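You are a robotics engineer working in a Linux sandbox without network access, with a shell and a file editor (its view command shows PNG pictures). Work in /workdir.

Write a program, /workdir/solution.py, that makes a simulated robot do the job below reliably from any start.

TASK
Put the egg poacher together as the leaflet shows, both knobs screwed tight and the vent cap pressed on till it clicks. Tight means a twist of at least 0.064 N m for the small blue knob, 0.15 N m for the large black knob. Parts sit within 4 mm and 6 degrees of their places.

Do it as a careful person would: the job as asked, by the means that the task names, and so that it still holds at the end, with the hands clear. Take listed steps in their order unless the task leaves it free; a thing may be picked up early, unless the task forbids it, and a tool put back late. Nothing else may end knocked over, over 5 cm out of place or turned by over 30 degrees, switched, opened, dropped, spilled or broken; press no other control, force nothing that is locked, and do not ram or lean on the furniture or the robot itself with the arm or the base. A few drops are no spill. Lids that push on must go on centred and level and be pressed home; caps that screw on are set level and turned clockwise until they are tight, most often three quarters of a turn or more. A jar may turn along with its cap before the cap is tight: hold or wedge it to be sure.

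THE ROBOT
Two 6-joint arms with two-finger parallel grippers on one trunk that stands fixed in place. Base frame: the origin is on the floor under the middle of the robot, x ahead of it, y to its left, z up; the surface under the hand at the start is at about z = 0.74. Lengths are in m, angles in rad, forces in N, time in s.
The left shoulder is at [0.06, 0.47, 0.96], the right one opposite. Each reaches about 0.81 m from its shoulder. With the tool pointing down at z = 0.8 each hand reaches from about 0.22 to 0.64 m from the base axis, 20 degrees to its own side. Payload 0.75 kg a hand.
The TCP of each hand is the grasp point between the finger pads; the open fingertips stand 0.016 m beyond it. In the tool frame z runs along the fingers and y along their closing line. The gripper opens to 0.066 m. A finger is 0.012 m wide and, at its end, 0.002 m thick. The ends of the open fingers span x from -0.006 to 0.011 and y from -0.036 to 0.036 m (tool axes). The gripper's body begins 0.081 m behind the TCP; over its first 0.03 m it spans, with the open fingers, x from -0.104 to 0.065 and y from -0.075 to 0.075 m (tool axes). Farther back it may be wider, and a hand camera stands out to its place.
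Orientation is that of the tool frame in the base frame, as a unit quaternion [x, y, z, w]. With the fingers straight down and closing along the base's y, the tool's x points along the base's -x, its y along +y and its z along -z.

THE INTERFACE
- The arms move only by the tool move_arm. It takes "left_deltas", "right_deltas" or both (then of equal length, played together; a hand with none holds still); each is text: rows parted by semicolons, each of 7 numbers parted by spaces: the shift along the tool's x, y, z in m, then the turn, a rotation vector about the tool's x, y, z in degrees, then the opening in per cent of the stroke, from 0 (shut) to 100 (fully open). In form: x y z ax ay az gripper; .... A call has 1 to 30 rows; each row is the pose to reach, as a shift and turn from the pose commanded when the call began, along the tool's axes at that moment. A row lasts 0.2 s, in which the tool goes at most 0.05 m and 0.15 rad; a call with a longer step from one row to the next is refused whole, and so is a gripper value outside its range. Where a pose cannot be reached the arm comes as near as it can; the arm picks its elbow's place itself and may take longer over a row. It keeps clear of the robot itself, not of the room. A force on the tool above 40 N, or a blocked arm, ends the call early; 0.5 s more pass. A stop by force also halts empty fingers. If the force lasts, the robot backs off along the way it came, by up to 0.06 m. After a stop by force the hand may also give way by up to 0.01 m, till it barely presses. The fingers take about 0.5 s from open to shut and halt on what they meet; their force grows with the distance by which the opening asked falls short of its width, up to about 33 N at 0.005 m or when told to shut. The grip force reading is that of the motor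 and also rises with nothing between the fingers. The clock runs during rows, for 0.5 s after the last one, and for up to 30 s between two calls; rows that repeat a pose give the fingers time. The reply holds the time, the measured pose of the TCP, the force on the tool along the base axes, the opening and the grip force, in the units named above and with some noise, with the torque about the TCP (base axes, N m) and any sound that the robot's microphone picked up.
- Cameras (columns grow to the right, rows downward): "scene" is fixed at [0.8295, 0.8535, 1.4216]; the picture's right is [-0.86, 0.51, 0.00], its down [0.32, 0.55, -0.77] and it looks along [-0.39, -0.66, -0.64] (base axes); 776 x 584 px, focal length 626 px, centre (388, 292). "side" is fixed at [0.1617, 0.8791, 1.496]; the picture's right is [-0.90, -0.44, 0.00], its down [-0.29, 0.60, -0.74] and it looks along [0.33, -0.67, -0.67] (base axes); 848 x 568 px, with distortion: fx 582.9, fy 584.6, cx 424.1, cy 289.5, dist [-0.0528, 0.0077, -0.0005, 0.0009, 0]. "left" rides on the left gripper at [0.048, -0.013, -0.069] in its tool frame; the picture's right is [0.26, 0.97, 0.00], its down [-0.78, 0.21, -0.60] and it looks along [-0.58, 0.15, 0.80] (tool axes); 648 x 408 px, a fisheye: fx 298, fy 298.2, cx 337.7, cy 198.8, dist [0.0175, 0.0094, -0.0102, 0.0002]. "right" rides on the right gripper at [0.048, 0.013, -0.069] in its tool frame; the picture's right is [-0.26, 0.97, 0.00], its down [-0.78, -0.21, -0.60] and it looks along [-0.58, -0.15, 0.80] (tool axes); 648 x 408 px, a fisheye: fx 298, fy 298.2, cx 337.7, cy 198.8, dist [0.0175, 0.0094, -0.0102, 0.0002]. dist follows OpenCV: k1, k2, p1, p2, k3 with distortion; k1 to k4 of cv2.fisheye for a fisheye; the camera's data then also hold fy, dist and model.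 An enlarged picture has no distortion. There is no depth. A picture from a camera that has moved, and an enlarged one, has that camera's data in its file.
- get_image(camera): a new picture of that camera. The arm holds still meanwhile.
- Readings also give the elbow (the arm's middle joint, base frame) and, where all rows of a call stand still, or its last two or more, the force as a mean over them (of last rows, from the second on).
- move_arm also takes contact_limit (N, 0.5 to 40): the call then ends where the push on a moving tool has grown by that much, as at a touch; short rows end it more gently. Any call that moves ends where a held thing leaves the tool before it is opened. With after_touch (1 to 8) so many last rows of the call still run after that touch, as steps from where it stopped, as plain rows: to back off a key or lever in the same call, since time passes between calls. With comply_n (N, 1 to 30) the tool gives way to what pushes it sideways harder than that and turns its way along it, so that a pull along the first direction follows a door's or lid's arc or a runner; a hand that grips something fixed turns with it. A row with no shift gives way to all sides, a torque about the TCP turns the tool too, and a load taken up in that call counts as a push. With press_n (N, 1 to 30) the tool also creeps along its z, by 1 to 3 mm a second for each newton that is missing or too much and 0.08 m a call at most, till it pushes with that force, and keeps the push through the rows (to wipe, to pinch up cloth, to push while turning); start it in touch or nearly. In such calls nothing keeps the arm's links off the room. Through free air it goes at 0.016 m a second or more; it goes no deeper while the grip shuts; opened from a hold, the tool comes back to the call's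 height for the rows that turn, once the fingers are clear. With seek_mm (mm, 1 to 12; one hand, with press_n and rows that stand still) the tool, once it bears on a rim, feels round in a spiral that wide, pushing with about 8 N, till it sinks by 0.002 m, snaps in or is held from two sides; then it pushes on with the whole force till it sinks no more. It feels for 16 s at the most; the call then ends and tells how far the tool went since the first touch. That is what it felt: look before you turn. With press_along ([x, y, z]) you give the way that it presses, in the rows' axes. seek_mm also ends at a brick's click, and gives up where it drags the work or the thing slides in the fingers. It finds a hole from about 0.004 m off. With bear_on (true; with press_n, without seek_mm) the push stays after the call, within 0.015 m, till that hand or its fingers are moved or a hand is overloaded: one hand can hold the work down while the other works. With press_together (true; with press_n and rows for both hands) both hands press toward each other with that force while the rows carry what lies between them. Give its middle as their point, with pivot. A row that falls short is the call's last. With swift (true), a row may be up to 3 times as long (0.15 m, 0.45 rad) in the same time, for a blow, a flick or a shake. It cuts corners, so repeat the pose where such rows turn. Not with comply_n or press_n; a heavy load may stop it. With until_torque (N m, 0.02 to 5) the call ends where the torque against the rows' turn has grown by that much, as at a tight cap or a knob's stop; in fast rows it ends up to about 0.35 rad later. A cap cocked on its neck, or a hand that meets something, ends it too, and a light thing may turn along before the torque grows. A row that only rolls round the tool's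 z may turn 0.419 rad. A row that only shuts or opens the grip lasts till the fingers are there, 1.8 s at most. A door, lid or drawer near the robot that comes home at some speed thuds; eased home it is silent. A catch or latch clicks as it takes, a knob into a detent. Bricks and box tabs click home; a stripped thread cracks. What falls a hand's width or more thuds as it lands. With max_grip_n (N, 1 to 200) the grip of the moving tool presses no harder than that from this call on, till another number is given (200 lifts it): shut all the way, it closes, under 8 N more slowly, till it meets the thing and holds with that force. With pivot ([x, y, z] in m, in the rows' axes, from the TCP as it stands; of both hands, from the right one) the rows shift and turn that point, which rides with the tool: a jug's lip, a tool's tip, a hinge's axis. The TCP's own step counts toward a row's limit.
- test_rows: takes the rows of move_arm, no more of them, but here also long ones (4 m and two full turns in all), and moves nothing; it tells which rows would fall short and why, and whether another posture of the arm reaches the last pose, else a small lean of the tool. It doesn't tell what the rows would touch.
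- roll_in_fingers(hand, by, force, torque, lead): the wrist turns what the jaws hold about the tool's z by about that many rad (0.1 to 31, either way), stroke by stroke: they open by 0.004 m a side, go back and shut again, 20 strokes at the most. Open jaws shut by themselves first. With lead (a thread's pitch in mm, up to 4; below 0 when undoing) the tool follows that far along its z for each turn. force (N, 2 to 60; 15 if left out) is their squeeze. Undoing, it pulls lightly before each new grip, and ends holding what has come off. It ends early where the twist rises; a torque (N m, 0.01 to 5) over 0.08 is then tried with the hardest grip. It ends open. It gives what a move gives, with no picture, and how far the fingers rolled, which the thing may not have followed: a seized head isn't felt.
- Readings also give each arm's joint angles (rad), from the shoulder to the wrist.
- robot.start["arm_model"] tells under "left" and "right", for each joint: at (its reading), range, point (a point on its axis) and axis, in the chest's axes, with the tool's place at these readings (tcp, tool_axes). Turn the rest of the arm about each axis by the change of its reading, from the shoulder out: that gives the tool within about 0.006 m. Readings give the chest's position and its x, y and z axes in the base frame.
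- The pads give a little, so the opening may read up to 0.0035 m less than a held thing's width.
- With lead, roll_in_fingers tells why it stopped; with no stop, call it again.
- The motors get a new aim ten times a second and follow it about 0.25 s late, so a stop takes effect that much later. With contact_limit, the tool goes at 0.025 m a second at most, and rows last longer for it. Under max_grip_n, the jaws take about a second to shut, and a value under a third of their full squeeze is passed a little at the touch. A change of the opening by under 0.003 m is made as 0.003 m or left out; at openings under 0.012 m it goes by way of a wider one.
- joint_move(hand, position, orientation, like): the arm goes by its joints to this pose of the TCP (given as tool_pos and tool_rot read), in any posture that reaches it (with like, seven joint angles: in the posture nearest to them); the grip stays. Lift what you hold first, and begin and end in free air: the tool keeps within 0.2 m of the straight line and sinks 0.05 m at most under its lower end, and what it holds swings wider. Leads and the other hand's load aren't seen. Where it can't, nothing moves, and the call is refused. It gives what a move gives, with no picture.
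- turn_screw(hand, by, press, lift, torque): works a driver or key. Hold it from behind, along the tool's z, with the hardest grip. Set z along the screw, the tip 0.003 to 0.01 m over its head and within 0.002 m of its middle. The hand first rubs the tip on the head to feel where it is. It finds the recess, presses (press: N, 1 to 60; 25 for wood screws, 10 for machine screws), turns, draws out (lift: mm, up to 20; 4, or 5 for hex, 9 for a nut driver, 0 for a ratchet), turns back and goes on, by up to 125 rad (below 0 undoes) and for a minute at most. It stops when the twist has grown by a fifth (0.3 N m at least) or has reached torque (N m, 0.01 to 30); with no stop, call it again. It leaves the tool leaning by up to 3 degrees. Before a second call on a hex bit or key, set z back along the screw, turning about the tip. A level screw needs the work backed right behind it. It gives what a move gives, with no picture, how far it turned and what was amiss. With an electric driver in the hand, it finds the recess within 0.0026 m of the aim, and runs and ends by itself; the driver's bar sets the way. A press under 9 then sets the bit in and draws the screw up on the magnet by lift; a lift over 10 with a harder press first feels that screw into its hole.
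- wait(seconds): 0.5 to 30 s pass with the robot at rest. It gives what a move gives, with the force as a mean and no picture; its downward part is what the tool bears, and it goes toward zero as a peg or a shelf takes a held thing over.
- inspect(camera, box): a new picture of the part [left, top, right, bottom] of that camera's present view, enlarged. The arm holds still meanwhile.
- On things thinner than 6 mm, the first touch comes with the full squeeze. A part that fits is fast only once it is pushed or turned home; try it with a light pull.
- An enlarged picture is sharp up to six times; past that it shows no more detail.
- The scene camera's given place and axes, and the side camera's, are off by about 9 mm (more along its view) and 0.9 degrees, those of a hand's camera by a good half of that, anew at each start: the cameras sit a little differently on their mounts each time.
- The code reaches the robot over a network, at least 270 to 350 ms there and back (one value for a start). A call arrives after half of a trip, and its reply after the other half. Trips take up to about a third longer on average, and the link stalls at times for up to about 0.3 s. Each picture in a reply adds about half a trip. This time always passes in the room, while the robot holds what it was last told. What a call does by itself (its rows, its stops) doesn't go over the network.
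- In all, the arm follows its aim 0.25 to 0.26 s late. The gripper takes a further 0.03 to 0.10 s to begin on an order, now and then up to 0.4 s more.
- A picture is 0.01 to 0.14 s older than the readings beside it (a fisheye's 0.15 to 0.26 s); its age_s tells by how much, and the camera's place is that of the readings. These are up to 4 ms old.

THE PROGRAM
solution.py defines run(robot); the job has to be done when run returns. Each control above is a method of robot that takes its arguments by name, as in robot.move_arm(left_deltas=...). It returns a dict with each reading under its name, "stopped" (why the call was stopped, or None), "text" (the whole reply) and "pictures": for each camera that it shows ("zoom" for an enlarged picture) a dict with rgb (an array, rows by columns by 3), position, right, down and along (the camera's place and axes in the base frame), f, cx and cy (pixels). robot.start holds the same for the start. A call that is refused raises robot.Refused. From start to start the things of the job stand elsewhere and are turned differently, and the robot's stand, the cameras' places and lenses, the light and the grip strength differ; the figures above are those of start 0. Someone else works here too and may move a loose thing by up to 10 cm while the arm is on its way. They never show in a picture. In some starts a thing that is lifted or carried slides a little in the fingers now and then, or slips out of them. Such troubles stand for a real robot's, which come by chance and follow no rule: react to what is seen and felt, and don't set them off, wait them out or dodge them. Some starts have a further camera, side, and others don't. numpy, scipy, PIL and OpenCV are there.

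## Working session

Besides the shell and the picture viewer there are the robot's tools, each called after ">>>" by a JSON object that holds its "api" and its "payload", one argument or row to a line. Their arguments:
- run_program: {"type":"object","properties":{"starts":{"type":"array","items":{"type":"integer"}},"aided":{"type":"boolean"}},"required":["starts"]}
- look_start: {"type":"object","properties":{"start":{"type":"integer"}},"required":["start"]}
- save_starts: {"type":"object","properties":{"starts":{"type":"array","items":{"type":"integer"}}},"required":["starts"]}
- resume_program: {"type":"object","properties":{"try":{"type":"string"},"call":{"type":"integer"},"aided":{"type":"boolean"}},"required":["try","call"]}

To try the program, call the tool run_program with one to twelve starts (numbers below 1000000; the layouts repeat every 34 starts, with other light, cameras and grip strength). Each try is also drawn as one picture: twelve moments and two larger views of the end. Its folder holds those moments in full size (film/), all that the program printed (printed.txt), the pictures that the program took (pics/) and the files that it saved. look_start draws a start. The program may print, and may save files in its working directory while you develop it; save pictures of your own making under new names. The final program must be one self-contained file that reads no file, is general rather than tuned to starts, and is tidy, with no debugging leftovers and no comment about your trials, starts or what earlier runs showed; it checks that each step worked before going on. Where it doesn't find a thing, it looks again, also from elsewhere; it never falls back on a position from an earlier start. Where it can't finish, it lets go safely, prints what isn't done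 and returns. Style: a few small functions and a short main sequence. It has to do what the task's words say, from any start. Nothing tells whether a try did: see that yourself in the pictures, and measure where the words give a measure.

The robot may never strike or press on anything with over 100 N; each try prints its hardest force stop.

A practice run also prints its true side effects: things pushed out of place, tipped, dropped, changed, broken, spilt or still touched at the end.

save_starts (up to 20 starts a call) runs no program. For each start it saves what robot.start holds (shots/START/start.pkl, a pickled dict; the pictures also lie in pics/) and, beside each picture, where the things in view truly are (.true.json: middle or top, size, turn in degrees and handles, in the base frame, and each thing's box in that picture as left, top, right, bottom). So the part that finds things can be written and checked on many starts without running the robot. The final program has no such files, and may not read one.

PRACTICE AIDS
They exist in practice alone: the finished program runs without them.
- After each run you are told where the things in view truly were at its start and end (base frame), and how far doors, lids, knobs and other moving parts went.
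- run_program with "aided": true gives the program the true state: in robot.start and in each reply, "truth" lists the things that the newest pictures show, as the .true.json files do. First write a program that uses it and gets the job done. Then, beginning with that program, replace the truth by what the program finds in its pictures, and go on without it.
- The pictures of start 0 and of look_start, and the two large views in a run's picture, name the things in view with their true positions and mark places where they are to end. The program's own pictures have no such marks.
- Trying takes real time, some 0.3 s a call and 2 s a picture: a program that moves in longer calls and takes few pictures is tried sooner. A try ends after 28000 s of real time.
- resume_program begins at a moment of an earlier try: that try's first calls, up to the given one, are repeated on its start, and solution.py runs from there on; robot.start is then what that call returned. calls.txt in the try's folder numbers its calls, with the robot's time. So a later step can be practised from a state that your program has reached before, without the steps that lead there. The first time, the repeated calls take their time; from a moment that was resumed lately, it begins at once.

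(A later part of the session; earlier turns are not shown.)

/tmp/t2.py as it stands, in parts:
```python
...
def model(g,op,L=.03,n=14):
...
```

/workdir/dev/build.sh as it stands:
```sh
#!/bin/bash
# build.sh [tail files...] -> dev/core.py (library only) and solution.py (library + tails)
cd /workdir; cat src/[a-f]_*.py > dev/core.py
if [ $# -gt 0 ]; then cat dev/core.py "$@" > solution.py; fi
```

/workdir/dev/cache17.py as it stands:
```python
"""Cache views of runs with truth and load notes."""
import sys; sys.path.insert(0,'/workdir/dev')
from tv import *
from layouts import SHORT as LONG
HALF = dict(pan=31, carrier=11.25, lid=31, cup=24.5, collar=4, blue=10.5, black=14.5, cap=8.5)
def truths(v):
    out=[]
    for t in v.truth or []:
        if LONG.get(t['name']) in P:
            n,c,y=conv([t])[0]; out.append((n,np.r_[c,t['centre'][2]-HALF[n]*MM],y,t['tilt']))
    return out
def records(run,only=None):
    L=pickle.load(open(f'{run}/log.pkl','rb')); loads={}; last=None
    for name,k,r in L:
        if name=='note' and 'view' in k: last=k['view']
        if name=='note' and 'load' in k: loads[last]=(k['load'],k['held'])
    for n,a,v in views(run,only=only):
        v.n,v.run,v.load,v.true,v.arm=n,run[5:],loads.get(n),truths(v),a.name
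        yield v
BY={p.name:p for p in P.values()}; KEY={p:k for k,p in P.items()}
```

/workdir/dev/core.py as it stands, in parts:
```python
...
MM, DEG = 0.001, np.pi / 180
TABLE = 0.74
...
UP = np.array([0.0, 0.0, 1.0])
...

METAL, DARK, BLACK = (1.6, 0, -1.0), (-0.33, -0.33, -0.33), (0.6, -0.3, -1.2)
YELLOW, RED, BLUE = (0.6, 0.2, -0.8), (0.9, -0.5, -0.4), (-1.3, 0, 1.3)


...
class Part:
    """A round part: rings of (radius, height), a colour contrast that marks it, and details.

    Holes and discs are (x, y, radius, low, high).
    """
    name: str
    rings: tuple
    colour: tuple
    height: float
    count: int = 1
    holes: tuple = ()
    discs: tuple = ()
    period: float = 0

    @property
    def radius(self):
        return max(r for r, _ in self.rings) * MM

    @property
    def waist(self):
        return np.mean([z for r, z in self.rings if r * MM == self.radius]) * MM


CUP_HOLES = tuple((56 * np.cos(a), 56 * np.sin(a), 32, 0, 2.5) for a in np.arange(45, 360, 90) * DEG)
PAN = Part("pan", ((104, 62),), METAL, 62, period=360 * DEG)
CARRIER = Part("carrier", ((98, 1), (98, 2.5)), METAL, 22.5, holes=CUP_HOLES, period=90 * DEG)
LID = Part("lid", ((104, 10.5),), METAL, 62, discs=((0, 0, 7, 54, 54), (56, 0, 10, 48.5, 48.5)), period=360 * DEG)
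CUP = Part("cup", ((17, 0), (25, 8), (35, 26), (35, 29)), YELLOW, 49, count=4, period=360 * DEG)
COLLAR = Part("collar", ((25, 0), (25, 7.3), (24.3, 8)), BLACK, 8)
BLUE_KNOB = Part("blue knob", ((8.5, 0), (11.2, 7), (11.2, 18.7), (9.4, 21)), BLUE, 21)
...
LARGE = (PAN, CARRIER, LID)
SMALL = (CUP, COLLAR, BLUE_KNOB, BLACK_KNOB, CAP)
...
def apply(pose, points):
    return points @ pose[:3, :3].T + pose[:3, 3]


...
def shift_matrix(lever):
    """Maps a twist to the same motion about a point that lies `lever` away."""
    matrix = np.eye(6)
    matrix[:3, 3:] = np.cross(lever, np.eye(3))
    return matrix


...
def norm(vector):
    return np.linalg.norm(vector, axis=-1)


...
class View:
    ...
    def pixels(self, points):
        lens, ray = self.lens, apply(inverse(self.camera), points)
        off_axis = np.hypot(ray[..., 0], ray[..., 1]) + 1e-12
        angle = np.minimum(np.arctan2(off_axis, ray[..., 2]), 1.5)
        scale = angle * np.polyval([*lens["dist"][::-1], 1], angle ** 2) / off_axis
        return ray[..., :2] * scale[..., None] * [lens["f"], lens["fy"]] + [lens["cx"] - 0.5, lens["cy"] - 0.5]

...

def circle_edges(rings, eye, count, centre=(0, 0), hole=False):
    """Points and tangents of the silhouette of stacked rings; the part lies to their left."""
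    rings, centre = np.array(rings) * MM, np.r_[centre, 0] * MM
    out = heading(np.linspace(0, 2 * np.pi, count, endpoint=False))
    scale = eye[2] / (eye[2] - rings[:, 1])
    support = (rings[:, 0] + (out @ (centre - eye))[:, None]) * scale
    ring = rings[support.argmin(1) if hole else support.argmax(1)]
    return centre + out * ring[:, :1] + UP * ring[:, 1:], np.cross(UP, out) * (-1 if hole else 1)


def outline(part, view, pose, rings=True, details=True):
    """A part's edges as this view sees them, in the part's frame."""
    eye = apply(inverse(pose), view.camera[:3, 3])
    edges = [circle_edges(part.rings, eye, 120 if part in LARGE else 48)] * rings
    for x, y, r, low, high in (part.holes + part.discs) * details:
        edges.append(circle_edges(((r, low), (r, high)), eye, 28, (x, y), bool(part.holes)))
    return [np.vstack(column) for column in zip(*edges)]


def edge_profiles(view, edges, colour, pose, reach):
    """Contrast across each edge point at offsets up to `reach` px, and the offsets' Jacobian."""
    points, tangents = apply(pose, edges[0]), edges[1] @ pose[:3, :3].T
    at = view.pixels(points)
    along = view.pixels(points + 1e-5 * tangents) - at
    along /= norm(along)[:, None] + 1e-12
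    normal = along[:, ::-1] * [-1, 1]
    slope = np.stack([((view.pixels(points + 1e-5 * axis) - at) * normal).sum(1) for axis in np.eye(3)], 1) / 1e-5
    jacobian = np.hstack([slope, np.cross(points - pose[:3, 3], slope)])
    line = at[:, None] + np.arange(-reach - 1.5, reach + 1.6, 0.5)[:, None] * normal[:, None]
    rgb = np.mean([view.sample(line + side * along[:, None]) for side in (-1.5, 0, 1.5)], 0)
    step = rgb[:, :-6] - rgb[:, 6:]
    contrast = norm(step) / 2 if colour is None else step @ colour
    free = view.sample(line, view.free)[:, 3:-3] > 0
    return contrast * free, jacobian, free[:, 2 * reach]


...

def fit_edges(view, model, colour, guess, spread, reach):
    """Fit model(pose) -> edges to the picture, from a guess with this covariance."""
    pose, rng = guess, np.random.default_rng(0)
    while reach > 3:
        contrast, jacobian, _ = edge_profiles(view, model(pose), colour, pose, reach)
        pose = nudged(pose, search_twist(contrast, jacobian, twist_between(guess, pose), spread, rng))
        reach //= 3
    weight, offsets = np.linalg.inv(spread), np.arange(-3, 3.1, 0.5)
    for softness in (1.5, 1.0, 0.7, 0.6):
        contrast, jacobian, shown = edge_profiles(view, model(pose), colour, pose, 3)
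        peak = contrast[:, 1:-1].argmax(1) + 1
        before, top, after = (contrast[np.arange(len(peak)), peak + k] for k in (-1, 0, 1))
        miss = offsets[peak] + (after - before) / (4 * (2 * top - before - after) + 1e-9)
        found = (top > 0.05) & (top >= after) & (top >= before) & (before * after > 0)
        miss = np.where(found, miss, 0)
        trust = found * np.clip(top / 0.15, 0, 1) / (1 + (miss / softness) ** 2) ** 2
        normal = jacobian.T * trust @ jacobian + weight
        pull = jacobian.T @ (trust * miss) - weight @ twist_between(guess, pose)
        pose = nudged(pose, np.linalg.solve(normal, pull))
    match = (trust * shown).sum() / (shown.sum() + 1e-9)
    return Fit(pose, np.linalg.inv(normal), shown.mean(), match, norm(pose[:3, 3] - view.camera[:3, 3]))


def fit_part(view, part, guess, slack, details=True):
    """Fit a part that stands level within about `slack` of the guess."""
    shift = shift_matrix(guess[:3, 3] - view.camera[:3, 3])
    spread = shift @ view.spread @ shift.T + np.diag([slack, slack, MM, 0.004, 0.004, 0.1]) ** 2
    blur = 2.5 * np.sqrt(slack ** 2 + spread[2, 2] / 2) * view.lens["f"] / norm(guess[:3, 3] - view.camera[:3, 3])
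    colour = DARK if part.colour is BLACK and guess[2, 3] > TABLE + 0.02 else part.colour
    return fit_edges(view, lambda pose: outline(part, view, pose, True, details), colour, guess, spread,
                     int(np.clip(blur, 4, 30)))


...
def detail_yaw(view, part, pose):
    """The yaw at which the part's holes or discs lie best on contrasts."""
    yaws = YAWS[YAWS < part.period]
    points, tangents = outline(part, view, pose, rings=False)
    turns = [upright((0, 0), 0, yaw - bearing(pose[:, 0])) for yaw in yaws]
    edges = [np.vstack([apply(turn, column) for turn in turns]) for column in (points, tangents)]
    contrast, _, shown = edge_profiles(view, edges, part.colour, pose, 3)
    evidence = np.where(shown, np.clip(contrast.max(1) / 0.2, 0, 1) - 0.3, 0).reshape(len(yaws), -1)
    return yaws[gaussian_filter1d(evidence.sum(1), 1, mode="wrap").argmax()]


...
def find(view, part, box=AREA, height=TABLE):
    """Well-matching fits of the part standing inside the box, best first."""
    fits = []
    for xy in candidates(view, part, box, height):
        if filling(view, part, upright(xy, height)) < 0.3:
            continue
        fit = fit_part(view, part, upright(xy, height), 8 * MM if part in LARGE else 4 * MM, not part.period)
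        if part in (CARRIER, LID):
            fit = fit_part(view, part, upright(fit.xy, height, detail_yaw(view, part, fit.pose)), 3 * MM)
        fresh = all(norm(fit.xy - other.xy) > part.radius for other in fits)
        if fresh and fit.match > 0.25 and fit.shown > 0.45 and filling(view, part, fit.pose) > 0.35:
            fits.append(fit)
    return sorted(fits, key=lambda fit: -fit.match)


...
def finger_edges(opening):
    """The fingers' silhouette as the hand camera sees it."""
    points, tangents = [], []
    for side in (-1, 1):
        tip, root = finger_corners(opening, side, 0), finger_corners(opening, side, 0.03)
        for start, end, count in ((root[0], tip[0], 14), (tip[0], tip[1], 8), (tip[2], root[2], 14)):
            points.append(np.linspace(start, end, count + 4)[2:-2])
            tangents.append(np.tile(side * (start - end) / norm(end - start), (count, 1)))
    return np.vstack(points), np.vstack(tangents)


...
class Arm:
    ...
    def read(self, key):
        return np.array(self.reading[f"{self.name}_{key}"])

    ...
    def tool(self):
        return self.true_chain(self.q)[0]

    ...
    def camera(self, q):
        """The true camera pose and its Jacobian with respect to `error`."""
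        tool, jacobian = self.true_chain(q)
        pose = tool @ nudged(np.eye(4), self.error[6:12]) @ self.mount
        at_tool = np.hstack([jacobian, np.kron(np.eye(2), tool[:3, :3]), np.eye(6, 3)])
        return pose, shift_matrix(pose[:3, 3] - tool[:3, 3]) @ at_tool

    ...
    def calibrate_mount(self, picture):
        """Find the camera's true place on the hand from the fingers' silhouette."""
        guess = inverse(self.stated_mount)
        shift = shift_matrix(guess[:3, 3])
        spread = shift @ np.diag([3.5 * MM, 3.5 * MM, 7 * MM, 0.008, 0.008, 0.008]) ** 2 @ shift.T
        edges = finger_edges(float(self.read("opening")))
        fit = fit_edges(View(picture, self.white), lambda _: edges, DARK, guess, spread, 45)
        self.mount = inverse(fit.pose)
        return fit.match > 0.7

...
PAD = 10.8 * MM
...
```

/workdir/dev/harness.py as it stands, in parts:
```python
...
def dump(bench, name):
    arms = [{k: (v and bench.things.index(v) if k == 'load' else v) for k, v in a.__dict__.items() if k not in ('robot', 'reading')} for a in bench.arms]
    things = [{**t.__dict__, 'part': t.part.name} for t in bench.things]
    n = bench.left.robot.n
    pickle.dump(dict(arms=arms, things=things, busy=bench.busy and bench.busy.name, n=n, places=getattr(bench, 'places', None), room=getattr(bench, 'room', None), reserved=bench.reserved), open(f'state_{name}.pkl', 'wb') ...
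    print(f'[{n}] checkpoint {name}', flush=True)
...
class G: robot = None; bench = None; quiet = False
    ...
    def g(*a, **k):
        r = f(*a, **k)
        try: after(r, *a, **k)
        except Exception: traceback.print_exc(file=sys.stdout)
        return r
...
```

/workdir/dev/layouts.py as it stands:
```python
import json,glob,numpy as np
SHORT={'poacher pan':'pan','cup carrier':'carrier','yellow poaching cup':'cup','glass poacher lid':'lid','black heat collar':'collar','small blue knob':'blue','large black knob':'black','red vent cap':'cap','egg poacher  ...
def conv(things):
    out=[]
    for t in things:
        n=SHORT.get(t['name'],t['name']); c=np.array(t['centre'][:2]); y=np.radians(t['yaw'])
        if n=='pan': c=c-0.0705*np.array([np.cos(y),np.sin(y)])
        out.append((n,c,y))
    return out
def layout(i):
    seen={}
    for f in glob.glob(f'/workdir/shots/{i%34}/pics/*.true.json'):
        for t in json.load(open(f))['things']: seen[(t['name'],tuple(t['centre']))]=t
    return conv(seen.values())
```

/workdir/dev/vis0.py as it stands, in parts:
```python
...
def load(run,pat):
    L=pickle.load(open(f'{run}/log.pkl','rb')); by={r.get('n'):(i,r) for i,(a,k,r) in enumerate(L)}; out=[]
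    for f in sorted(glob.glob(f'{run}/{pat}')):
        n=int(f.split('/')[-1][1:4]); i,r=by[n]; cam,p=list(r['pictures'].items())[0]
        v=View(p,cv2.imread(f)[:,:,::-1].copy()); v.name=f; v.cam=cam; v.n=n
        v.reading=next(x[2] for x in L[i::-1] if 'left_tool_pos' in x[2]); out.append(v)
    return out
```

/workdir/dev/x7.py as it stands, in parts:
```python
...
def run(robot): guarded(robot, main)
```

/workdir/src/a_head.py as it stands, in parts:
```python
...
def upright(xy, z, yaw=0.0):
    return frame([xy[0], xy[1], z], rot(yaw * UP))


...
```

View /tmp/m.png

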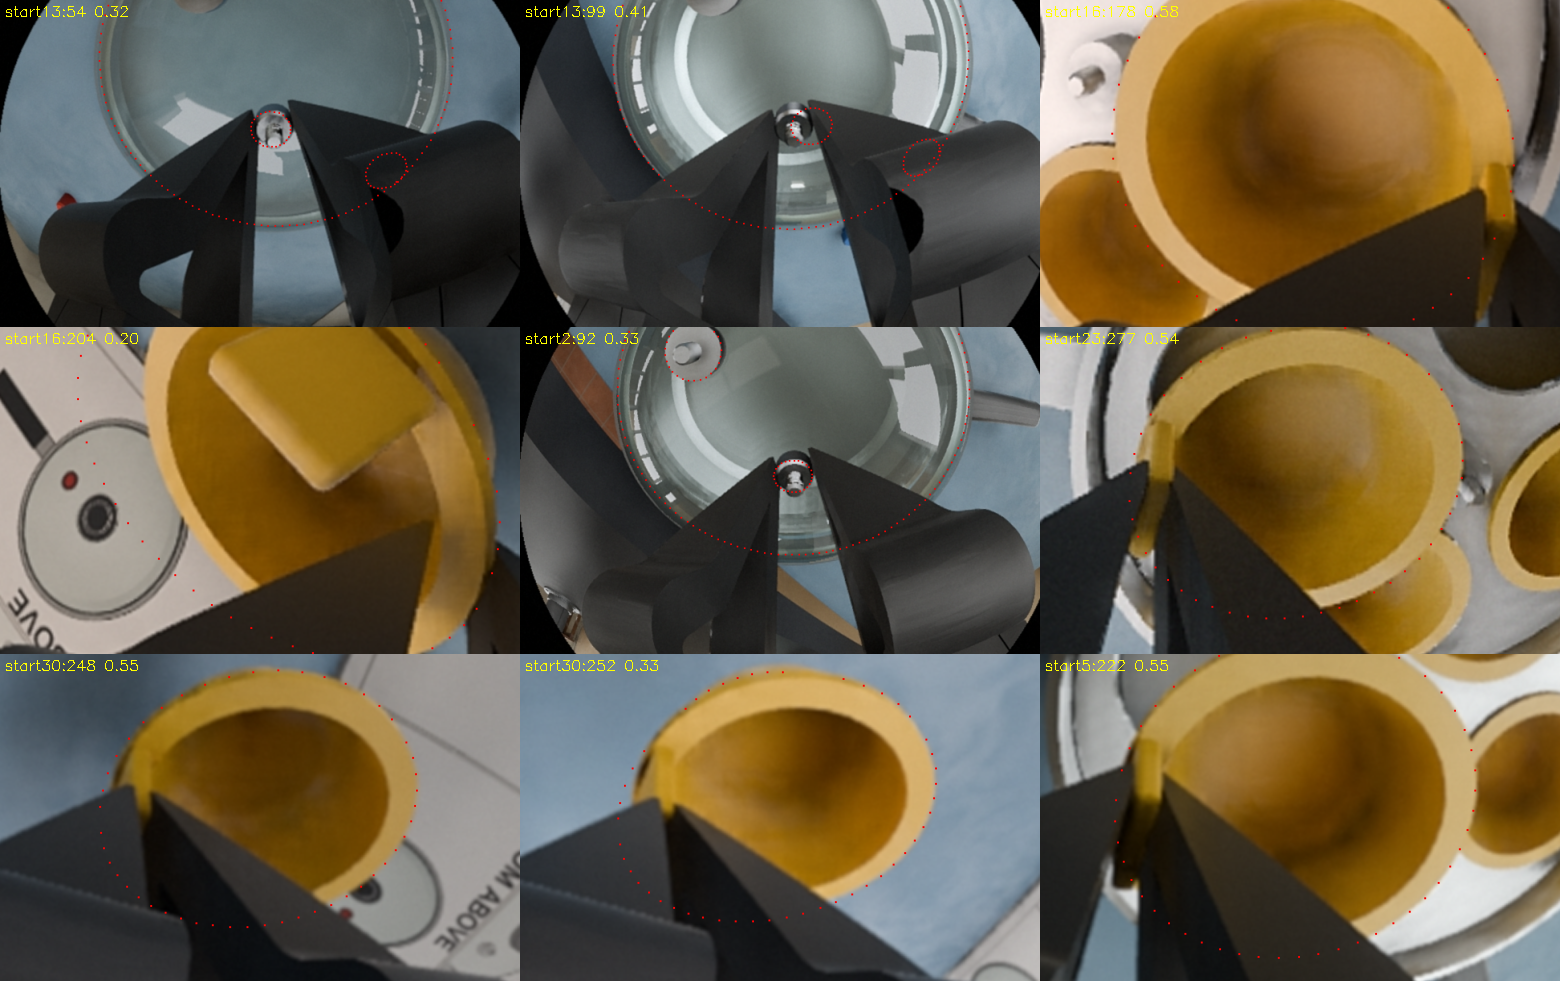

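```bash
cd /workdir; export OMP_NUM_THREADS=1; cp -r src /tmp/src_ctx4; python3 - <<'E'
import re
p='src/a_head.py'; s=open(p).read()
s=s.replace('''METAL, DARK, BLACK = (1.6, 0, -1.0), (-0.33, -0.33, -0.33), (0.6, -0.3, -1.2)
YELLOW, RED, BLUE = (0.6, 0.2, -0.8), (0.9, -0.5, -0.4), (-1.3, 0, 1.3)
''','''METAL, DARK, BLACK, PALE = (1.6, 0, -1.0), (-0.33, -0.33, -0.33), (0.6, -0.3, -1.2), (0.1, 0.3, 0.7)
YELLOW, RED, BLUE, ANY = (0.6, 0.2, -0.8), (0.9, -0.5, -0.4), (-1.3, 0, 1.3), (0, 0, 0)
''')
s=s.replace("Holes and discs are (x, y, radius, low, high).","Holes and discs are (x, y, radius, low, high, colour).")
s=s.replace("32, 0, 2.5) for a","32, 0, 2.5, METAL) for a")
s=s.replace('''discs=((0, 0, 7, 54, 54), (56, 0, 10, 48.5, 48.5)), period=360 * DEG)''','''discs=LID_BOSSES, period=360 * DEG)''')
s=s.replace('''PAN = Part(''','''LID_BOSSES = ((0, 0, 7, 54, 54, METAL), (56, 0, 10, 48.5, 48.5, METAL))
PAN = Part(''',1)
s=s.replace('''YELLOW, 49, count=4, period=360 * DEG)''','''YELLOW, 49, count=4,
           holes=((0, 0, 28, 29, 29, PALE),), period=360 * DEG)''')
open(p,'w').write(s)
p='src/b_vision.py'; s=open(p).read()
s=s.replace('''def circle_edges(rings, eye, count, centre=(0, 0), hole=False):
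    """Points and tangents of the silhouette of stacked rings; the part lies to their left."""''','''def circle_edges(rings, colour, eye, count, centre=(0, 0), hole=False):
    """Points, tangents and colours of the silhouette of stacked rings; the part lies to their left."""''')
s=s.replace('''    return centre + out * ring[:, :1] + UP * ring[:, 1:], np.cross(UP, out) * (-1 if hole else 1)
''','''    points = centre + out * ring[:, :1] + UP * ring[:, 1:]
    return points, np.cross(UP, out) * (-1 if hole else 1), np.tile(colour, (count, 1))
''')
s=s.replace('''    edges = [circle_edges(part.rings, eye, 120 if part in LARGE else 48)] * rings
    for x, y, r, low, high in (part.holes + part.discs) * details:
        edges.append(circle_edges(((r, low), (r, high)), eye, 28, (x, y), bool(part.holes)))
''','''    colour = DARK if part.colour is BLACK and pose[2, 3] > TABLE + 0.04 else part.colour
    edges = [circle_edges(part.rings, colour, eye, 120 if part in LARGE else 48)] * rings
    for x, y, r, low, high, colour in (part.holes + part.discs) * details:
        edges.append(circle_edges(((r, low), (r, high)), colour, eye, 28, (x, y), bool(part.holes)))
''')
s=s.replace("def edge_profiles(view, edges, colour, pose, reach):","def edge_profiles(view, edges, pose, reach):")
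s=s.replace("contrast = norm(step) / 2 if colour is None else step @ colour","contrast = np.where(edges[2].any(1)[:, None], (step * edges[2][:, None]).sum(2), norm(step) / 2)")
s=s.replace("def fit_edges(view, model, colour, guess, spread, reach):","def fit_edges(view, model, guess, spread, reach):")
s=s.replace("edge_profiles(view, model(pose), colour, pose,","edge_profiles(view, model(pose), pose,")
s=s.replace('''    colour = DARK if part.colour is BLACK and guess[2, 3] > TABLE + 0.02 else part.colour
    return fit_edges(view, lambda pose: outline(part, view, pose, True, details), colour, guess, spread,
                     int(np.clip(blur, 4, 30)))''','''    return fit_edges(view, lambda pose: outline(part, view, pose, True, details), guess, spread, int(np.clip(blur, 4, 30)))''')
s=s.replace('''    points, tangents = outline(part, view, pose, rings=False)''','''    points, tangents, colours = outline(part, view, pose, rings=False)''')
s=s.replace('''    contrast, _, shown = edge_profiles(view, edges, part.colour, pose, 3)''','''    contrast, _, shown = edge_profiles(view, edges + [np.tile(colours, (len(yaws), 1))], pose, 3)''')
s=s.replace("8 * MM if part in LARGE else 4 * MM, not part.period)","8 * MM if part in LARGE else 4 * MM, part in SMALL)")
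s=s.replace("    return np.vstack(points), np.vstack(tangents)\n","    return np.vstack(points), np.vstack(tangents), np.tile(DARK, (len(np.vstack(points)), 1))\n")
open(p,'w').write(s)
p='src/c_arm.py'; s=open(p).read(); s=s.replace("lambda _: edges, DARK, guess","lambda _: edges, guess"); open(p,'w').write(s)
E
bash dev/build.sh; cat > /tmp/e3.py <<'E'
import sys; sys.path.insert(0,'/workdir/dev')
from cache17 import *
import core
R=pickle.load(open('/tmp/loads.pkl','rb'))
def spread_of(v,part,pose,k):
    own=np.diag([2.5*MM,0.8*MM,2.5*MM,0.03,0.12,0.05])*k
    m=shift_matrix(pose[:3,3]-apply(v.tool,PAD*UP))@np.kron(np.eye(2),v.tool[:3,:3])@own
    return m@m.T
M=[]
for v in R:
    part=BY[v.load[0]]
    if part is not CUP: continue
    v.rgb=v.rgb.astype(np.float32); g=v.tool@v.load[1]; o=[]; ms=[]
    t=min([t for t in v.true if t[0]==KEY[part]],key=lambda t:norm(t[1]-g[:3,3]))
    for k,reach in((1,18),(2,36),(3,54)):
        f=fit_edges(v,lambda p:outline(part,v,p),g,spread_of(v,part,g,k),reach); ms.append(f.match)
        o.append('m %.2f %s tilt %2.0f'%(f.match,np.array2string((f.pose[:3,3]-t[1])*1000,formatter={'all':lambda x:'%5.1f'%x}),np.degrees(np.arccos(f.pose[2,2]))))
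    M.append(ms)
    if max(ms)<.68 or ms[0]<max(ms)-.1: print(v.run[4:],v.n,'op %.0f'%(v.opening*1000),'true tilt',t[3],' | '.join(o))
    v.rgb=None
print(np.percentile(np.max(M,1),[5,25,50,75])*100)
E
python3 /tmp/e3.py
```

```text
start1 101 op 3 true tilt 0 m 0.55 [ -2.1  -1.4   0.6] tilt  1 | m 0.57 [ -2.3  -1.3   0.7] tilt  1 | m 0.56 [ -2.3  -1.3   0.7] tilt  1
start1 103 op 3 true tilt 2 m 0.59 [ -1.3  -2.8   0.5] tilt  3 | m 0.59 [ -1.3  -2.9   0.4] tilt  3 | m 0.59 [ -1.2  -3.0   0.2] tilt  3
start1 108 op 3 true tilt 1 m 0.58 [ -2.4  -3.7   0.2] tilt  2 | m 0.57 [ -2.4  -3.7   0.2] tilt  2 | m 0.57 [ -2.4  -3.7   0.1] tilt  2
start1 129 op 3 true tilt 0 m 0.49 [ -0.9  -2.1   0.5] tilt  1 | m 0.49 [ -0.9  -1.6  -0.1] tilt  1 | m 0.50 [ -1.0  -1.2  -0.6] tilt  1
start1 131 op 3 true tilt 1 m 0.55 [ -4.2  -2.5   1.2] tilt  2 | m 0.55 [ -4.6  -2.6   0.9] tilt  2 | m 0.56 [ -4.7  -2.6   0.7] tilt  2
start1 136 op 3 true tilt 0 m 0.53 [ -4.4  -3.1   0.4] tilt  1 | m 0.53 [ -4.6  -3.1   0.2] tilt  1 | m 0.52 [ -4.8  -3.1   0.1] tilt  1
start1 161 op 8 true tilt 0 m 0.45 [ -3.3  -2.4   0.3] tilt  2 | m 0.46 [ -3.1  -2.5   0.1] tilt  1 | m 0.45 [ -3.1  -2.6   0.1] tilt  1
start1 163 op 8 true tilt 0 m 0.53 [ -2.5  -2.7  -0.3] tilt  1 | m 0.50 [ -2.5  -2.6  -0.2] tilt  1 | m 0.50 [ -2.4  -2.5  -0.3] tilt  1
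start1 182 op 3 true tilt 0 m 0.58 [ -1.9  -4.9  -0.5] tilt  1 | m 0.60 [ -1.6  -4.8  -0.7] tilt  1 | m 0.59 [ -1.5  -4.8  -0.9] tilt  1
start1 184 op 3 true tilt 1 m 0.38 [ -2.1  -4.0  -0.2] tilt  2 | m 0.38 [ -1.7  -4.0  -0.6] tilt  2 | m 0.39 [ -1.3  -3.8  -1.0] tilt  3
start1 186 op 3 true tilt 1 m 0.56 [ -2.0  -4.6   0.5] tilt  2 | m 0.55 [ -1.7  -4.8   0.1] tilt  2 | m 0.56 [ -1.4  -4.8  -0.2] tilt  2
start1 205 op 3 true tilt 1 m 0.54 [ -1.4  -4.4  -0.4] tilt  1 | m 0.55 [ -0.9  -4.4  -0.9] tilt  1 | m 0.55 [ -0.6  -4.5  -1.3] tilt  1
start1 207 op 3 true tilt 1 m 0.36 [ -2.2  -4.5  -0.4] tilt  2 | m 0.38 [ -2.1  -4.5  -0.6] tilt  2 | m 0.37 [ -1.9  -4.5  -0.7] tilt  2
start1 209 op 3 true tilt 1 m 0.50 [ -1.7  -4.6   0.0] tilt  1 | m 0.51 [ -1.1  -4.8  -0.7] tilt  2 | m 0.52 [ -0.9  -4.9  -0.9] tilt  2
start1 231 op 7 true tilt 1 m 0.52 [ -3.4  -2.1   0.9] tilt  2 | m 0.50 [ -3.2  -2.1   0.8] tilt  2 | m 0.51 [ -3.2  -2.0   0.8] tilt  2
start1 233 op 7 true tilt 1 m 0.50 [ -2.3  -3.1   0.2] tilt  1 | m 0.51 [ -2.3  -3.1   0.3] tilt  1 | m 0.52 [ -2.3  -3.0   0.2] tilt  1
start1 252 op 3 true tilt 0 m 0.52 [ -2.0  -2.9   0.6] tilt  0 | m 0.51 [ -1.9  -2.8   0.7] tilt  1 | m 0.49 [ -1.7  -2.7   0.8] tilt  1
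start1 254 op 3 true tilt 2 m 0.47 [ -3.5  -4.4   0.6] tilt  1 | m 0.43 [ -3.8  -4.4   0.4] tilt  1 | m 0.44 [ -3.7  -4.3   0.4] tilt  1
start1 256 op 3 true tilt 1 m 0.45 [ -0.8  -3.4   0.1] tilt  2 | m 0.50 [ -0.7  -3.6  -0.1] tilt  2 | m 0.51 [ -0.7  -3.7  -0.2] tilt  2
start1 275 op 3 true tilt 0 m 0.50 [ -1.2  -3.1   0.2] tilt  1 | m 0.50 [ -1.2  -3.2   0.1] tilt  1 | m 0.50 [ -1.2  -3.2   0.1] tilt  1
start1 277 op 3 true tilt 2 m 0.42 [ -3.6  -4.5  -0.2] tilt  1 | m 0.45 [ -3.3  -4.9   0.4] tilt  2 | m 0.48 [ -3.1  -4.9   0.5] tilt  2
start1 279 op 3 true tilt 2 m 0.53 [ -1.5  -3.5   0.1] tilt  2 | m 0.53 [ -1.5  -3.5   0.1] tilt  2 | m 0.53 [ -1.4  -3.5   0.1] tilt  2
start16 102 op 3 true tilt 1 m 0.51 [  3.9  -0.6  -0.5] tilt  1 | m 0.51 [  3.8  -0.6  -0.5] tilt  1 | m 0.52 [  3.8  -0.6  -0.5] tilt  1
start16 104 op 3 true tilt 1 m 0.55 [  2.7  -2.7   0.4] tilt  1 | m 0.55 [  2.7  -2.7   0.4] tilt  1 | m 0.56 [  2.7  -2.7   0.4] tilt  1
start16 109 op 3 true tilt 1 m 0.56 [  2.2  -1.9  -0.2] tilt  1 | m 0.55 [  2.2  -1.9  -0.1] tilt  1 | m 0.55 [  2.2  -1.8  -0.1] tilt  1
start16 171 op 3 true tilt 1 m 0.50 [  3.0  -2.0  -1.1] tilt  1 | m 0.51 [  3.0  -2.1  -1.2] tilt  1 | m 0.52 [  2.9  -2.1  -1.3] tilt  1
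start16 173 op 3 true tilt 3 m 0.40 [  4.6  -2.1   1.0] tilt  3 | m 0.44 [  5.0  -2.4   0.7] tilt  4 | m 0.46 [  5.2  -2.5   0.6] tilt  5
start16 178 op 3 true tilt 4 m 0.42 [  2.0  -2.4   0.2] tilt  3 | m 0.43 [  2.0  -2.5   0.1] tilt  3 | m 0.42 [  2.1  -2.5   0.1] tilt  3
start16 204 op 8 true tilt 8 m 0.15 [  6.2  -8.3   3.6] tilt 16 | m 0.46 [  6.1  -4.3   0.5] tilt  9 | m 0.48 [  6.0  -4.2   0.5] tilt  9
start16 206 op 8 true tilt 11 m 0.06 [ -4.5  -4.5   6.2] tilt 10 | m 0.45 [  2.1   3.2   0.3] tilt 10 | m 0.46 [  2.1   3.2   0.3] tilt 10
start16 225 op 3 true tilt 0 m 0.50 [  2.1  -2.4  -0.5] tilt  0 | m 0.53 [  2.8  -2.2  -1.2] tilt  1 | m 0.54 [  3.2  -2.1  -1.6] tilt  1
start16 227 op 3 true tilt 2 m 0.37 [  3.8  -1.0   1.6] tilt  3 | m 0.37 [  3.3  -0.7   1.0] tilt  2 | m 0.37 [  3.1  -0.5   0.7] tilt  2
start16 232 op 3 true tilt 1 m 0.43 [  3.1  -0.6   0.6] tilt  3 | m 0.44 [  2.8  -0.4   0.3] tilt  2 | m 0.43 [  2.5  -0.1  -0.1] tilt  2
start21 43 op 3 true tilt 1 m 0.55 [ -9.5  -2.3  -1.2] tilt  1 | m 0.55 [ -9.3  -2.3  -1.5] tilt  1 | m 0.55 [ -9.2  -2.3  -1.5] tilt  1
start21 45 op 3 true tilt 1 m 0.55 [ -8.3  -2.7  -2.0] tilt  2 | m 0.55 [ -8.0  -2.7  -2.3] tilt  2 | m 0.55 [ -7.9  -2.6  -2.4] tilt  2
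start23 41 op 3 true tilt 1 m 0.57 [ -5.4   0.8   1.8] tilt  1 | m 0.56 [ -5.4   0.8   1.8] tilt  1 | m 0.55 [ -5.6   0.9   1.6] tilt  1
start23 43 op 3 true tilt 1 m 0.57 [ -5.1  -0.4   0.9] tilt  1 | m 0.53 [ -5.3  -0.4   0.7] tilt  1 | m 0.56 [ -5.2  -0.4   0.8] tilt  1
start23 62 op 3 true tilt 1 m 0.50 [ -4.8  -0.9   3.2] tilt  1 | m 0.52 [ -4.9  -1.1   2.9] tilt  2 | m 0.52 [ -4.9  -1.1   2.9] tilt  2
start23 64 op 3 true tilt 1 m 0.47 [ -4.4  -0.4   0.9] tilt  2 | m 0.46 [ -4.4  -0.5   0.8] tilt  2 | m 0.44 [ -4.5  -0.6   0.7] tilt  2
start23 187 op 3 true tilt 1 m 0.58 [ -7.1   3.4  -1.4] tilt  1 | m 0.59 [ -7.2   3.4  -1.4] tilt  1 | m 0.57 [ -7.2   3.4  -1.5] tilt  1
start23 189 op 3 true tilt 1 m 0.52 [ -4.0   2.3  -0.3] tilt  2 | m 0.53 [ -4.0   2.2  -0.4] tilt  2 | m 0.55 [ -3.8   2.0  -0.6] tilt  2
start23 193 op 3 true tilt 1 m 0.62 [ -5.4   2.0   0.4] tilt  1 | m 0.62 [ -5.4   2.0   0.4] tilt  1 | m 0.62 [ -5.4   2.0   0.3] tilt  1
start23 217 op 3 true tilt 1 m 0.49 [ -6.3   2.8  -0.3] tilt  0 | m 0.49 [ -6.4   2.7  -0.4] tilt  0 | m 0.50 [ -6.4   2.7  -0.4] tilt  0
start23 219 op 3 true tilt 1 m 0.63 [ -5.5   2.3   0.5] tilt  1 | m 0.62 [ -5.6   2.1   0.3] tilt  2 | m 0.62 [ -5.6   2.1   0.3] tilt  2
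start23 224 op 3 true tilt 1 m 0.58 [ -6.3   2.8  -0.4] tilt  1 | m 0.57 [ -6.3   2.7  -0.5] tilt  1 | m 0.57 [ -6.4   2.7  -0.5] tilt  1
start23 247 op 3 true tilt 1 m 0.61 [ -5.1   2.6  -0.2] tilt  1 | m 0.59 [ -5.2   2.6  -0.3] tilt  1 | m 0.59 [ -5.2   2.6  -0.3] tilt  1
start23 249 op 3 true tilt 2 m 0.47 [ -3.4   1.0   1.4] tilt  1 | m 0.48 [ -3.4   1.0   1.4] tilt  1 | m 0.47 [ -3.4   1.0   1.4] tilt  1
start23 251 op 3 true tilt 1 m 0.59 [ -7.6   1.9  -1.5] tilt  2 | m 0.59 [ -7.7   2.1  -1.7] tilt  2 | m 0.58 [ -7.7   2.1  -1.7] tilt  2
start23 270 op 3 true tilt 2 m 0.55 [ -7.9   3.0  -1.0] tilt  2 | m 0.56 [ -7.6   3.4  -1.5] tilt  1 | m 0.56 [ -7.5   3.6  -1.7] tilt  1
start23 272 op 3 true tilt 1 m 0.31 [ -3.8   0.2   3.5] tilt  3 | m 0.45 [ -4.6   1.7   1.8] tilt  1 | m 0.46 [ -4.9   2.2   1.4] tilt  1
start23 277 op 3 true tilt 3 m 0.40 [ -5.5   0.4   2.5] tilt  3 | m 0.50 [ -6.2   1.3   1.3] tilt  3 | m 0.51 [ -6.4   1.5   1.0] tilt  3
start27 44 op 3 true tilt 2 m 0.44 [  4.8   3.5   3.1] tilt  2 | m 0.48 [  4.9   4.4   2.2] tilt  2 | m 0.49 [  4.8   4.7   1.8] tilt  2
start27 46 op 3 true tilt 1 m 0.50 [  5.3   3.0   2.0] tilt  1 | m 0.47 [  5.4   3.3   1.6] tilt  1 | m 0.47 [  5.4   3.3   1.6] tilt  1
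start27 125 op 3 true tilt 1 m 0.52 [  3.9   5.1   0.6] tilt  1 | m 0.51 [  3.9   4.9   0.8] tilt  1 | m 0.51 [  3.9   4.8   0.9] tilt  1
start27 127 op 3 true tilt 1 m 0.54 [  3.8   2.5   0.0] tilt  2 | m 0.58 [  4.0   2.0  -0.5] tilt  2 | m 0.58 [  4.1   1.9  -0.7] tilt  2
start27 129 op 3 true tilt 1 m 0.60 [  4.4   1.6   0.4] tilt  1 | m 0.60 [  4.5   1.4   0.2] tilt  1 | m 0.61 [  4.5   1.3  -0.0] tilt  1
start27 154 op 3 true tilt 1 m 0.49 [  1.5   3.9  -2.3] tilt  1 | m 0.50 [  1.3   4.1  -2.6] tilt  1 | m 0.51 [  1.3   4.2  -2.7] tilt  1
start27 156 op 3 true tilt 1 m 0.54 [  4.2   3.6   0.4] tilt  1 | m 0.54 [  3.8   3.6   0.1] tilt  1 | m 0.54 [  3.7   3.5  -0.0] tilt  1
start27 161 op 3 true tilt 1 m 0.54 [  3.7   3.8   1.1] tilt  1 | m 0.53 [  3.4   3.8   0.9] tilt  1 | m 0.54 [  3.3   3.7   0.8] tilt  1
start27 187 op 3 true tilt 0 m 0.55 [  5.2   3.4  -1.7] tilt  1 | m 0.55 [  5.2   3.3  -1.8] tilt  1 | m 0.54 [  5.2   3.3  -1.8] tilt  1
start27 189 op 3 true tilt 2 m 0.44 [  5.2   3.9   2.0] tilt  2 | m 0.48 [  5.7   4.0   1.7] tilt  3 | m 0.50 [  5.9   4.0   1.6] tilt  3
start27 191 op 3 true tilt 1 m 0.53 [  4.7   2.5  -1.8] tilt  1 | m 0.52 [  4.7   2.5  -1.8] tilt  1 | m 0.51 [  4.8   2.5  -1.8] tilt  1
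start27 213 op 3 true tilt 0 m 0.50 [  4.3   3.4  -1.4] tilt  1 | m 0.50 [  4.3   3.3  -1.5] tilt  1 | m 0.50 [  4.2   3.2  -1.6] tilt  1
start27 215 op 3 true tilt 2 m 0.44 [  5.0   4.0   1.5] tilt  2 | m 0.49 [  5.4   3.9   1.2] tilt  3 | m 0.49 [  5.6   4.0   1.1] tilt  3
start30 129 op 3 true tilt 0 m 0.61 [  3.4   4.2  -1.7] tilt  1 | m 0.61 [  3.7   4.7  -2.4] tilt  1 | m 0.61 [  3.9   5.0  -2.8] tilt  2
start30 131 op 3 true tilt 1 m 0.60 [  2.6   2.0   0.2] tilt  1 | m 0.60 [  2.8   1.6  -0.3] tilt  2 | m 0.61 [  2.7   1.5  -0.3] tilt  2
start30 136 op 3 true tilt 1 m 0.66 [  1.7   1.3  -0.2] tilt  1 | m 0.67 [  1.7   1.1  -0.4] tilt  1 | m 0.67 [  1.7   1.0  -0.5] tilt  1
start30 158 op 3 true tilt 2 m 0.54 [  2.1   5.0  -1.1] tilt  1 | m 0.57 [  2.1   5.0  -1.2] tilt  1 | m 0.57 [  2.2   4.9  -1.3] tilt  1
start30 160 op 3 true tilt 2 m 0.50 [  3.4   1.8   0.7] tilt  3 | m 0.50 [  3.1   1.6   0.2] tilt  3 | m 0.50 [  2.9   1.5   0.0] tilt  3
start30 164 op 3 true tilt 1 m 0.52 [  2.9   1.9   0.3] tilt  2 | m 0.50 [  2.8   1.8   0.2] tilt  2 | m 0.50 [  2.8   1.8   0.2] tilt  2
start30 204 op 3 true tilt 13 m 0.49 [  3.8   1.1   2.6] tilt 12 | m 0.74 [  4.4  -1.3   0.5] tilt 13 | m 0.76 [  4.6  -1.7   0.1] tilt 13
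start30 225 op 3 true tilt 1 m 0.56 [  1.9   4.3  -0.3] tilt  0 | m 0.57 [  1.9   4.3  -0.3] tilt  0 | m 0.57 [  2.0   4.3  -0.3] tilt  0
start30 227 op 3 true tilt 4 m 0.54 [  3.1   5.2   0.3] tilt  6 | m 0.54 [  3.1   5.3   0.2] tilt  6 | m 0.54 [  3.2   5.3   0.2] tilt  6
start30 229 op 3 true tilt 4 m 0.57 [  2.1   2.7  -0.2] tilt  5 | m 0.56 [  2.1   2.7  -0.2] tilt  5 | m 0.56 [  2.0   2.7  -0.1] tilt  5
start30 248 op 3 true tilt 30 m 0.41 [ 10.7   2.8   6.0] tilt 27 | m 0.56 [ 14.4   0.8   4.6] tilt 29 | m 0.58 [ 15.2   0.6   4.3] tilt 30
start30 250 op 3 true tilt 7 m 0.29 [ -0.2   4.7   5.1] tilt  3 | m 0.37 [  2.3   4.3   2.6] tilt  4 | m 0.37 [  6.2   3.9  -0.7] tilt  6
start30 252 op 3 true tilt 9 m 0.23 [ -0.2   5.8   7.5] tilt  4 | m 0.39 [  3.7   4.4   4.2] tilt  7 | m 0.56 [  6.4   2.7   2.0] tilt  9
start30 274 op 3 true tilt 1 m 0.66 [  2.4   3.0   0.8] tilt  1 | m 0.66 [  2.8   2.8   0.3] tilt  0 | m 0.67 [  3.1   2.6  -0.1] tilt  0
start30 276 op 3 true tilt 2 m 0.35 [  3.9   3.0  -0.3] tilt  2 | m 0.37 [  4.2   3.0  -0.6] tilt  2 | m 0.36 [  4.8   3.0  -1.2] tilt  3
start30 278 op 3 true tilt 3 m 0.64 [  2.9   1.9   0.4] tilt  4 | m 0.64 [  3.4   1.7  -0.1] tilt  4 | m 0.64 [  3.7   1.6  -0.5] tilt  4
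start5 120 op 3 true tilt 1 m 0.51 [ -4.9   0.4  -2.2] tilt  1 | m 0.52 [ -4.9   0.4  -2.2] tilt  1 | m 0.51 [ -4.8   0.4  -2.3] tilt  1
start5 122 op 3 true tilt 2 m 0.51 [ -4.2   0.7  -0.4] tilt  3 | m 0.53 [ -4.1   0.4  -0.7] tilt  3 | m 0.54 [ -4.0   0.3  -0.9] tilt  3
start5 126 op 3 true tilt 0 m 0.56 [ -3.9  -1.3  -0.1] tilt  2 | m 0.57 [ -3.9  -1.4  -0.2] tilt  2 | m 0.57 [ -3.8  -1.5  -0.2] tilt  2
start5 147 op 3 true tilt 0 m 0.54 [ -3.3  -1.3  -0.6] tilt  0 | m 0.60 [ -3.1  -1.2  -0.7] tilt  1 | m 0.60 [ -3.0  -1.1  -0.9] tilt  1
start5 149 op 3 true tilt 1 m 0.56 [ -4.2  -1.2   1.5] tilt  2 | m 0.56 [ -4.4  -1.2   1.4] tilt  2 | m 0.56 [ -4.5  -1.3   1.2] tilt  1
start5 154 op 3 true tilt 1 m 0.57 [ -4.7  -1.6   0.9] tilt  0 | m 0.57 [ -4.9  -1.6   0.7] tilt  0 | m 0.57 [ -5.1  -1.7   0.5] tilt  1
start5 177 op 6 true tilt 3 m 0.45 [ -4.9  -0.7  -1.1] tilt  4 | m 0.47 [ -4.8  -0.7  -1.2] tilt  3 | m 0.47 [ -4.8  -0.7  -1.2] tilt  3
start5 179 op 6 true tilt 1 m 0.44 [ -2.5  -1.1  -2.0] tilt  1 | m 0.46 [ -2.7  -1.1  -1.9] tilt  1 | m 0.52 [ -2.7  -1.1  -1.9] tilt  1
start5 197 op 3 true tilt 1 m 0.48 [ -4.0  -0.4  -0.7] tilt  1 | m 0.51 [ -4.1   0.2  -1.3] tilt  2 | m 0.53 [ -4.1   0.7  -1.8] tilt  2
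start5 199 op 3 true tilt 3 m 0.40 [ -1.7  -1.9   1.1] tilt  3 | m 0.43 [ -1.0  -1.8   0.3] tilt  4 | m 0.44 [ -0.6  -1.6  -0.0] tilt  4
start5 201 op 3 true tilt 3 m 0.57 [ -3.8  -2.4  -0.5] tilt  3 | m 0.56 [ -3.8  -1.8  -1.2] tilt  2 | m 0.56 [ -3.9  -1.5  -1.5] tilt  2
start5 220 op 3 true tilt 2 m 0.51 [ -3.9  -0.5  -1.4] tilt  2 | m 0.49 [ -4.0  -0.3  -1.6] tilt  2 | m 0.49 [ -4.0  -0.1  -1.8] tilt  2
start5 222 op 3 true tilt 2 m 0.35 [ -2.5  -2.2   0.8] tilt  3 | m 0.39 [ -1.9  -1.8   0.1] tilt  3 | m 0.38 [ -1.5  -1.6  -0.3] tilt  4
start5 224 op 3 true tilt 2 m 0.49 [ -3.0  -1.2  -1.3] tilt  2 | m 0.49 [ -3.0  -0.9  -1.7] tilt  1 | m 0.49 [ -3.1  -0.8  -1.8] tilt  1
start5 253 op 3 true tilt 17 m 0.62 [  2.8  -0.3   1.5] tilt 16 | m 0.61 [  2.8  -0.3   1.5] tilt 16 | m 0.62 [  2.8  -0.2   1.5] tilt 16
start5 255 op 3 true tilt 2 m 0.52 [ -5.7  -1.6   2.5] tilt  1 | m 0.54 [ -5.5  -1.0   2.0] tilt  1 | m 0.54 [ -5.6  -1.0   2.0] tilt  1
start5 257 op 3 true tilt 6 m 0.51 [ -5.6  -1.3   1.6] tilt  1 | m 0.60 [ -4.4  -0.8   0.3] tilt  3 | m 0.65 [ -3.8  -0.6  -0.3] tilt  4
[38.9 49.6 53.4 57.4]
```

```bash
cd /workdir; export OMP_NUM_THREADS=1; cat > /tmp/e4.py <<'E'
import sys; sys.path.insert(0,'/workdir/dev')
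from cache17 import *
import dataclasses
R=[v for v in pickle.load(open('/tmp/loads.pkl','rb')) if v.load[0]=='cup'][::3]
def spread_of(v,pose,k):
    own=np.diag([2.5*MM,0.8*MM,2.5*MM,0.03,0.12,0.05])*k
    m=shift_matrix(pose[:3,3]-apply(v.tool,PAD*UP))@np.kron(np.eye(2),v.tool[:3,:3])@own
    return m@m.T
for v in R: v.rgb=v.rgb.astype(np.float32)
for r in (27.5,28,28.5,29,29.5,30):
  for col in (PALE,):
    part=dataclasses.replace(CUP,holes=((0,0,r,29,29,col),)); ms=[]
    for v in R:
        g=v.tool@v.load[1]; ms.append(fit_edges(v,lambda p:outline(part,v,p),g,spread_of(v,g,2),30).match)
    print(r,col,np.percentile(ms,[10,50,90])*100)
E
python3 /tmp/e4.py
```

```text
27.5 (0.1, 0.3, 0.7) [26.4 33.3 38.6]
28 (0.1, 0.3, 0.7) [42.7 53.1 59.1]
28.5 (0.1, 0.3, 0.7) [64.8 74.9 82.3]
29 (0.1, 0.3, 0.7) [31.2 39.2 47.2]
29.5 (0.1, 0.3, 0.7) [24.7 29.  37.8]
30 (0.1, 0.3, 0.7) [20.4 34.8 54. ]
```

```bash
cd /workdir; export OMP_NUM_THREADS=1; sed -i 's/for r in (27.5,28,28.5,29,29.5,30)/for r in (28.25,28.35,28.45,28.55)/' /tmp/e4.py; python3 /tmp/e4.py; sed -i 's/(0, 0, 28, 29, 29, PALE)/(0, 0, 28.4, 29, 29, PALE)/' src/a_head.py; bash dev/build.sh
cat > /tmp/cups.py <<'E'
# crops of every cup sighting with truth, for the tab detector
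import sys; sys.path.insert(0,'/workdir/dev')
from cache17 import *
import copy
out=[]
for run in sorted(glob.glob('runs/017_*')):
    for v in records(run):
        if v.load: continue
        for n,p,y,tilt in v.true:
            if n!='cup' or tilt>2: continue
            g=upright(p[:2],p[2],y); d=norm(p-v.camera[:3,3]); u=v.pixels(apply(g,.027*UP))
            if d>.45 or not(0<u[0]<648 and 0<u[1]<408) or not v.free[int(u[1]),int(u[0])]: continue
            f=fit_part(v,CUP,g,6*MM)
            if f.match<.4 or f.shown<.45: continue
            r=int(.06*300/d)+12; x0,y0=max(0,int(u[0])-r),max(0,int(u[1])-r); w=copy.copy(v)
            w.rgb=v.rgb[y0:int(u[1])+r,x0:int(u[0])+r].copy(); w.free=v.free[y0:int(u[1])+r,x0:int(u[0])+r].copy()
            w.lens={**v.lens,'cx':v.lens['cx']-x0,'cy':v.lens['cy']-y0,'rgb':v.lens['rgb'][y0:int(u[1])+r,x0:int(u[0])+r].copy()}
            w.truth=w.true=None; w.fit=f; w.yaw=y; w.p=p; out.append(w)
pickle.dump(out,open('/tmp/cups.pkl','wb')); print(len(out), np.percentile([w.fit.match for w in out],[10,50,90])*100)
E
time python3 /tmp/cups.py
```

```text
28.25 (0.1, 0.3, 0.7) [55.7 74.8 82.7]
28.35 (0.1, 0.3, 0.7) [63.2 81.  88.9]
28.45 (0.1, 0.3, 0.7) [66.5 78.2 86.9]
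28.55 (0.1, 0.3, 0.7) [63.1 70.9 77.5]
541 [57.9 72.4 82.7]
real	0m24.473s
user	0m23.188s
sys	0m0.963s
```

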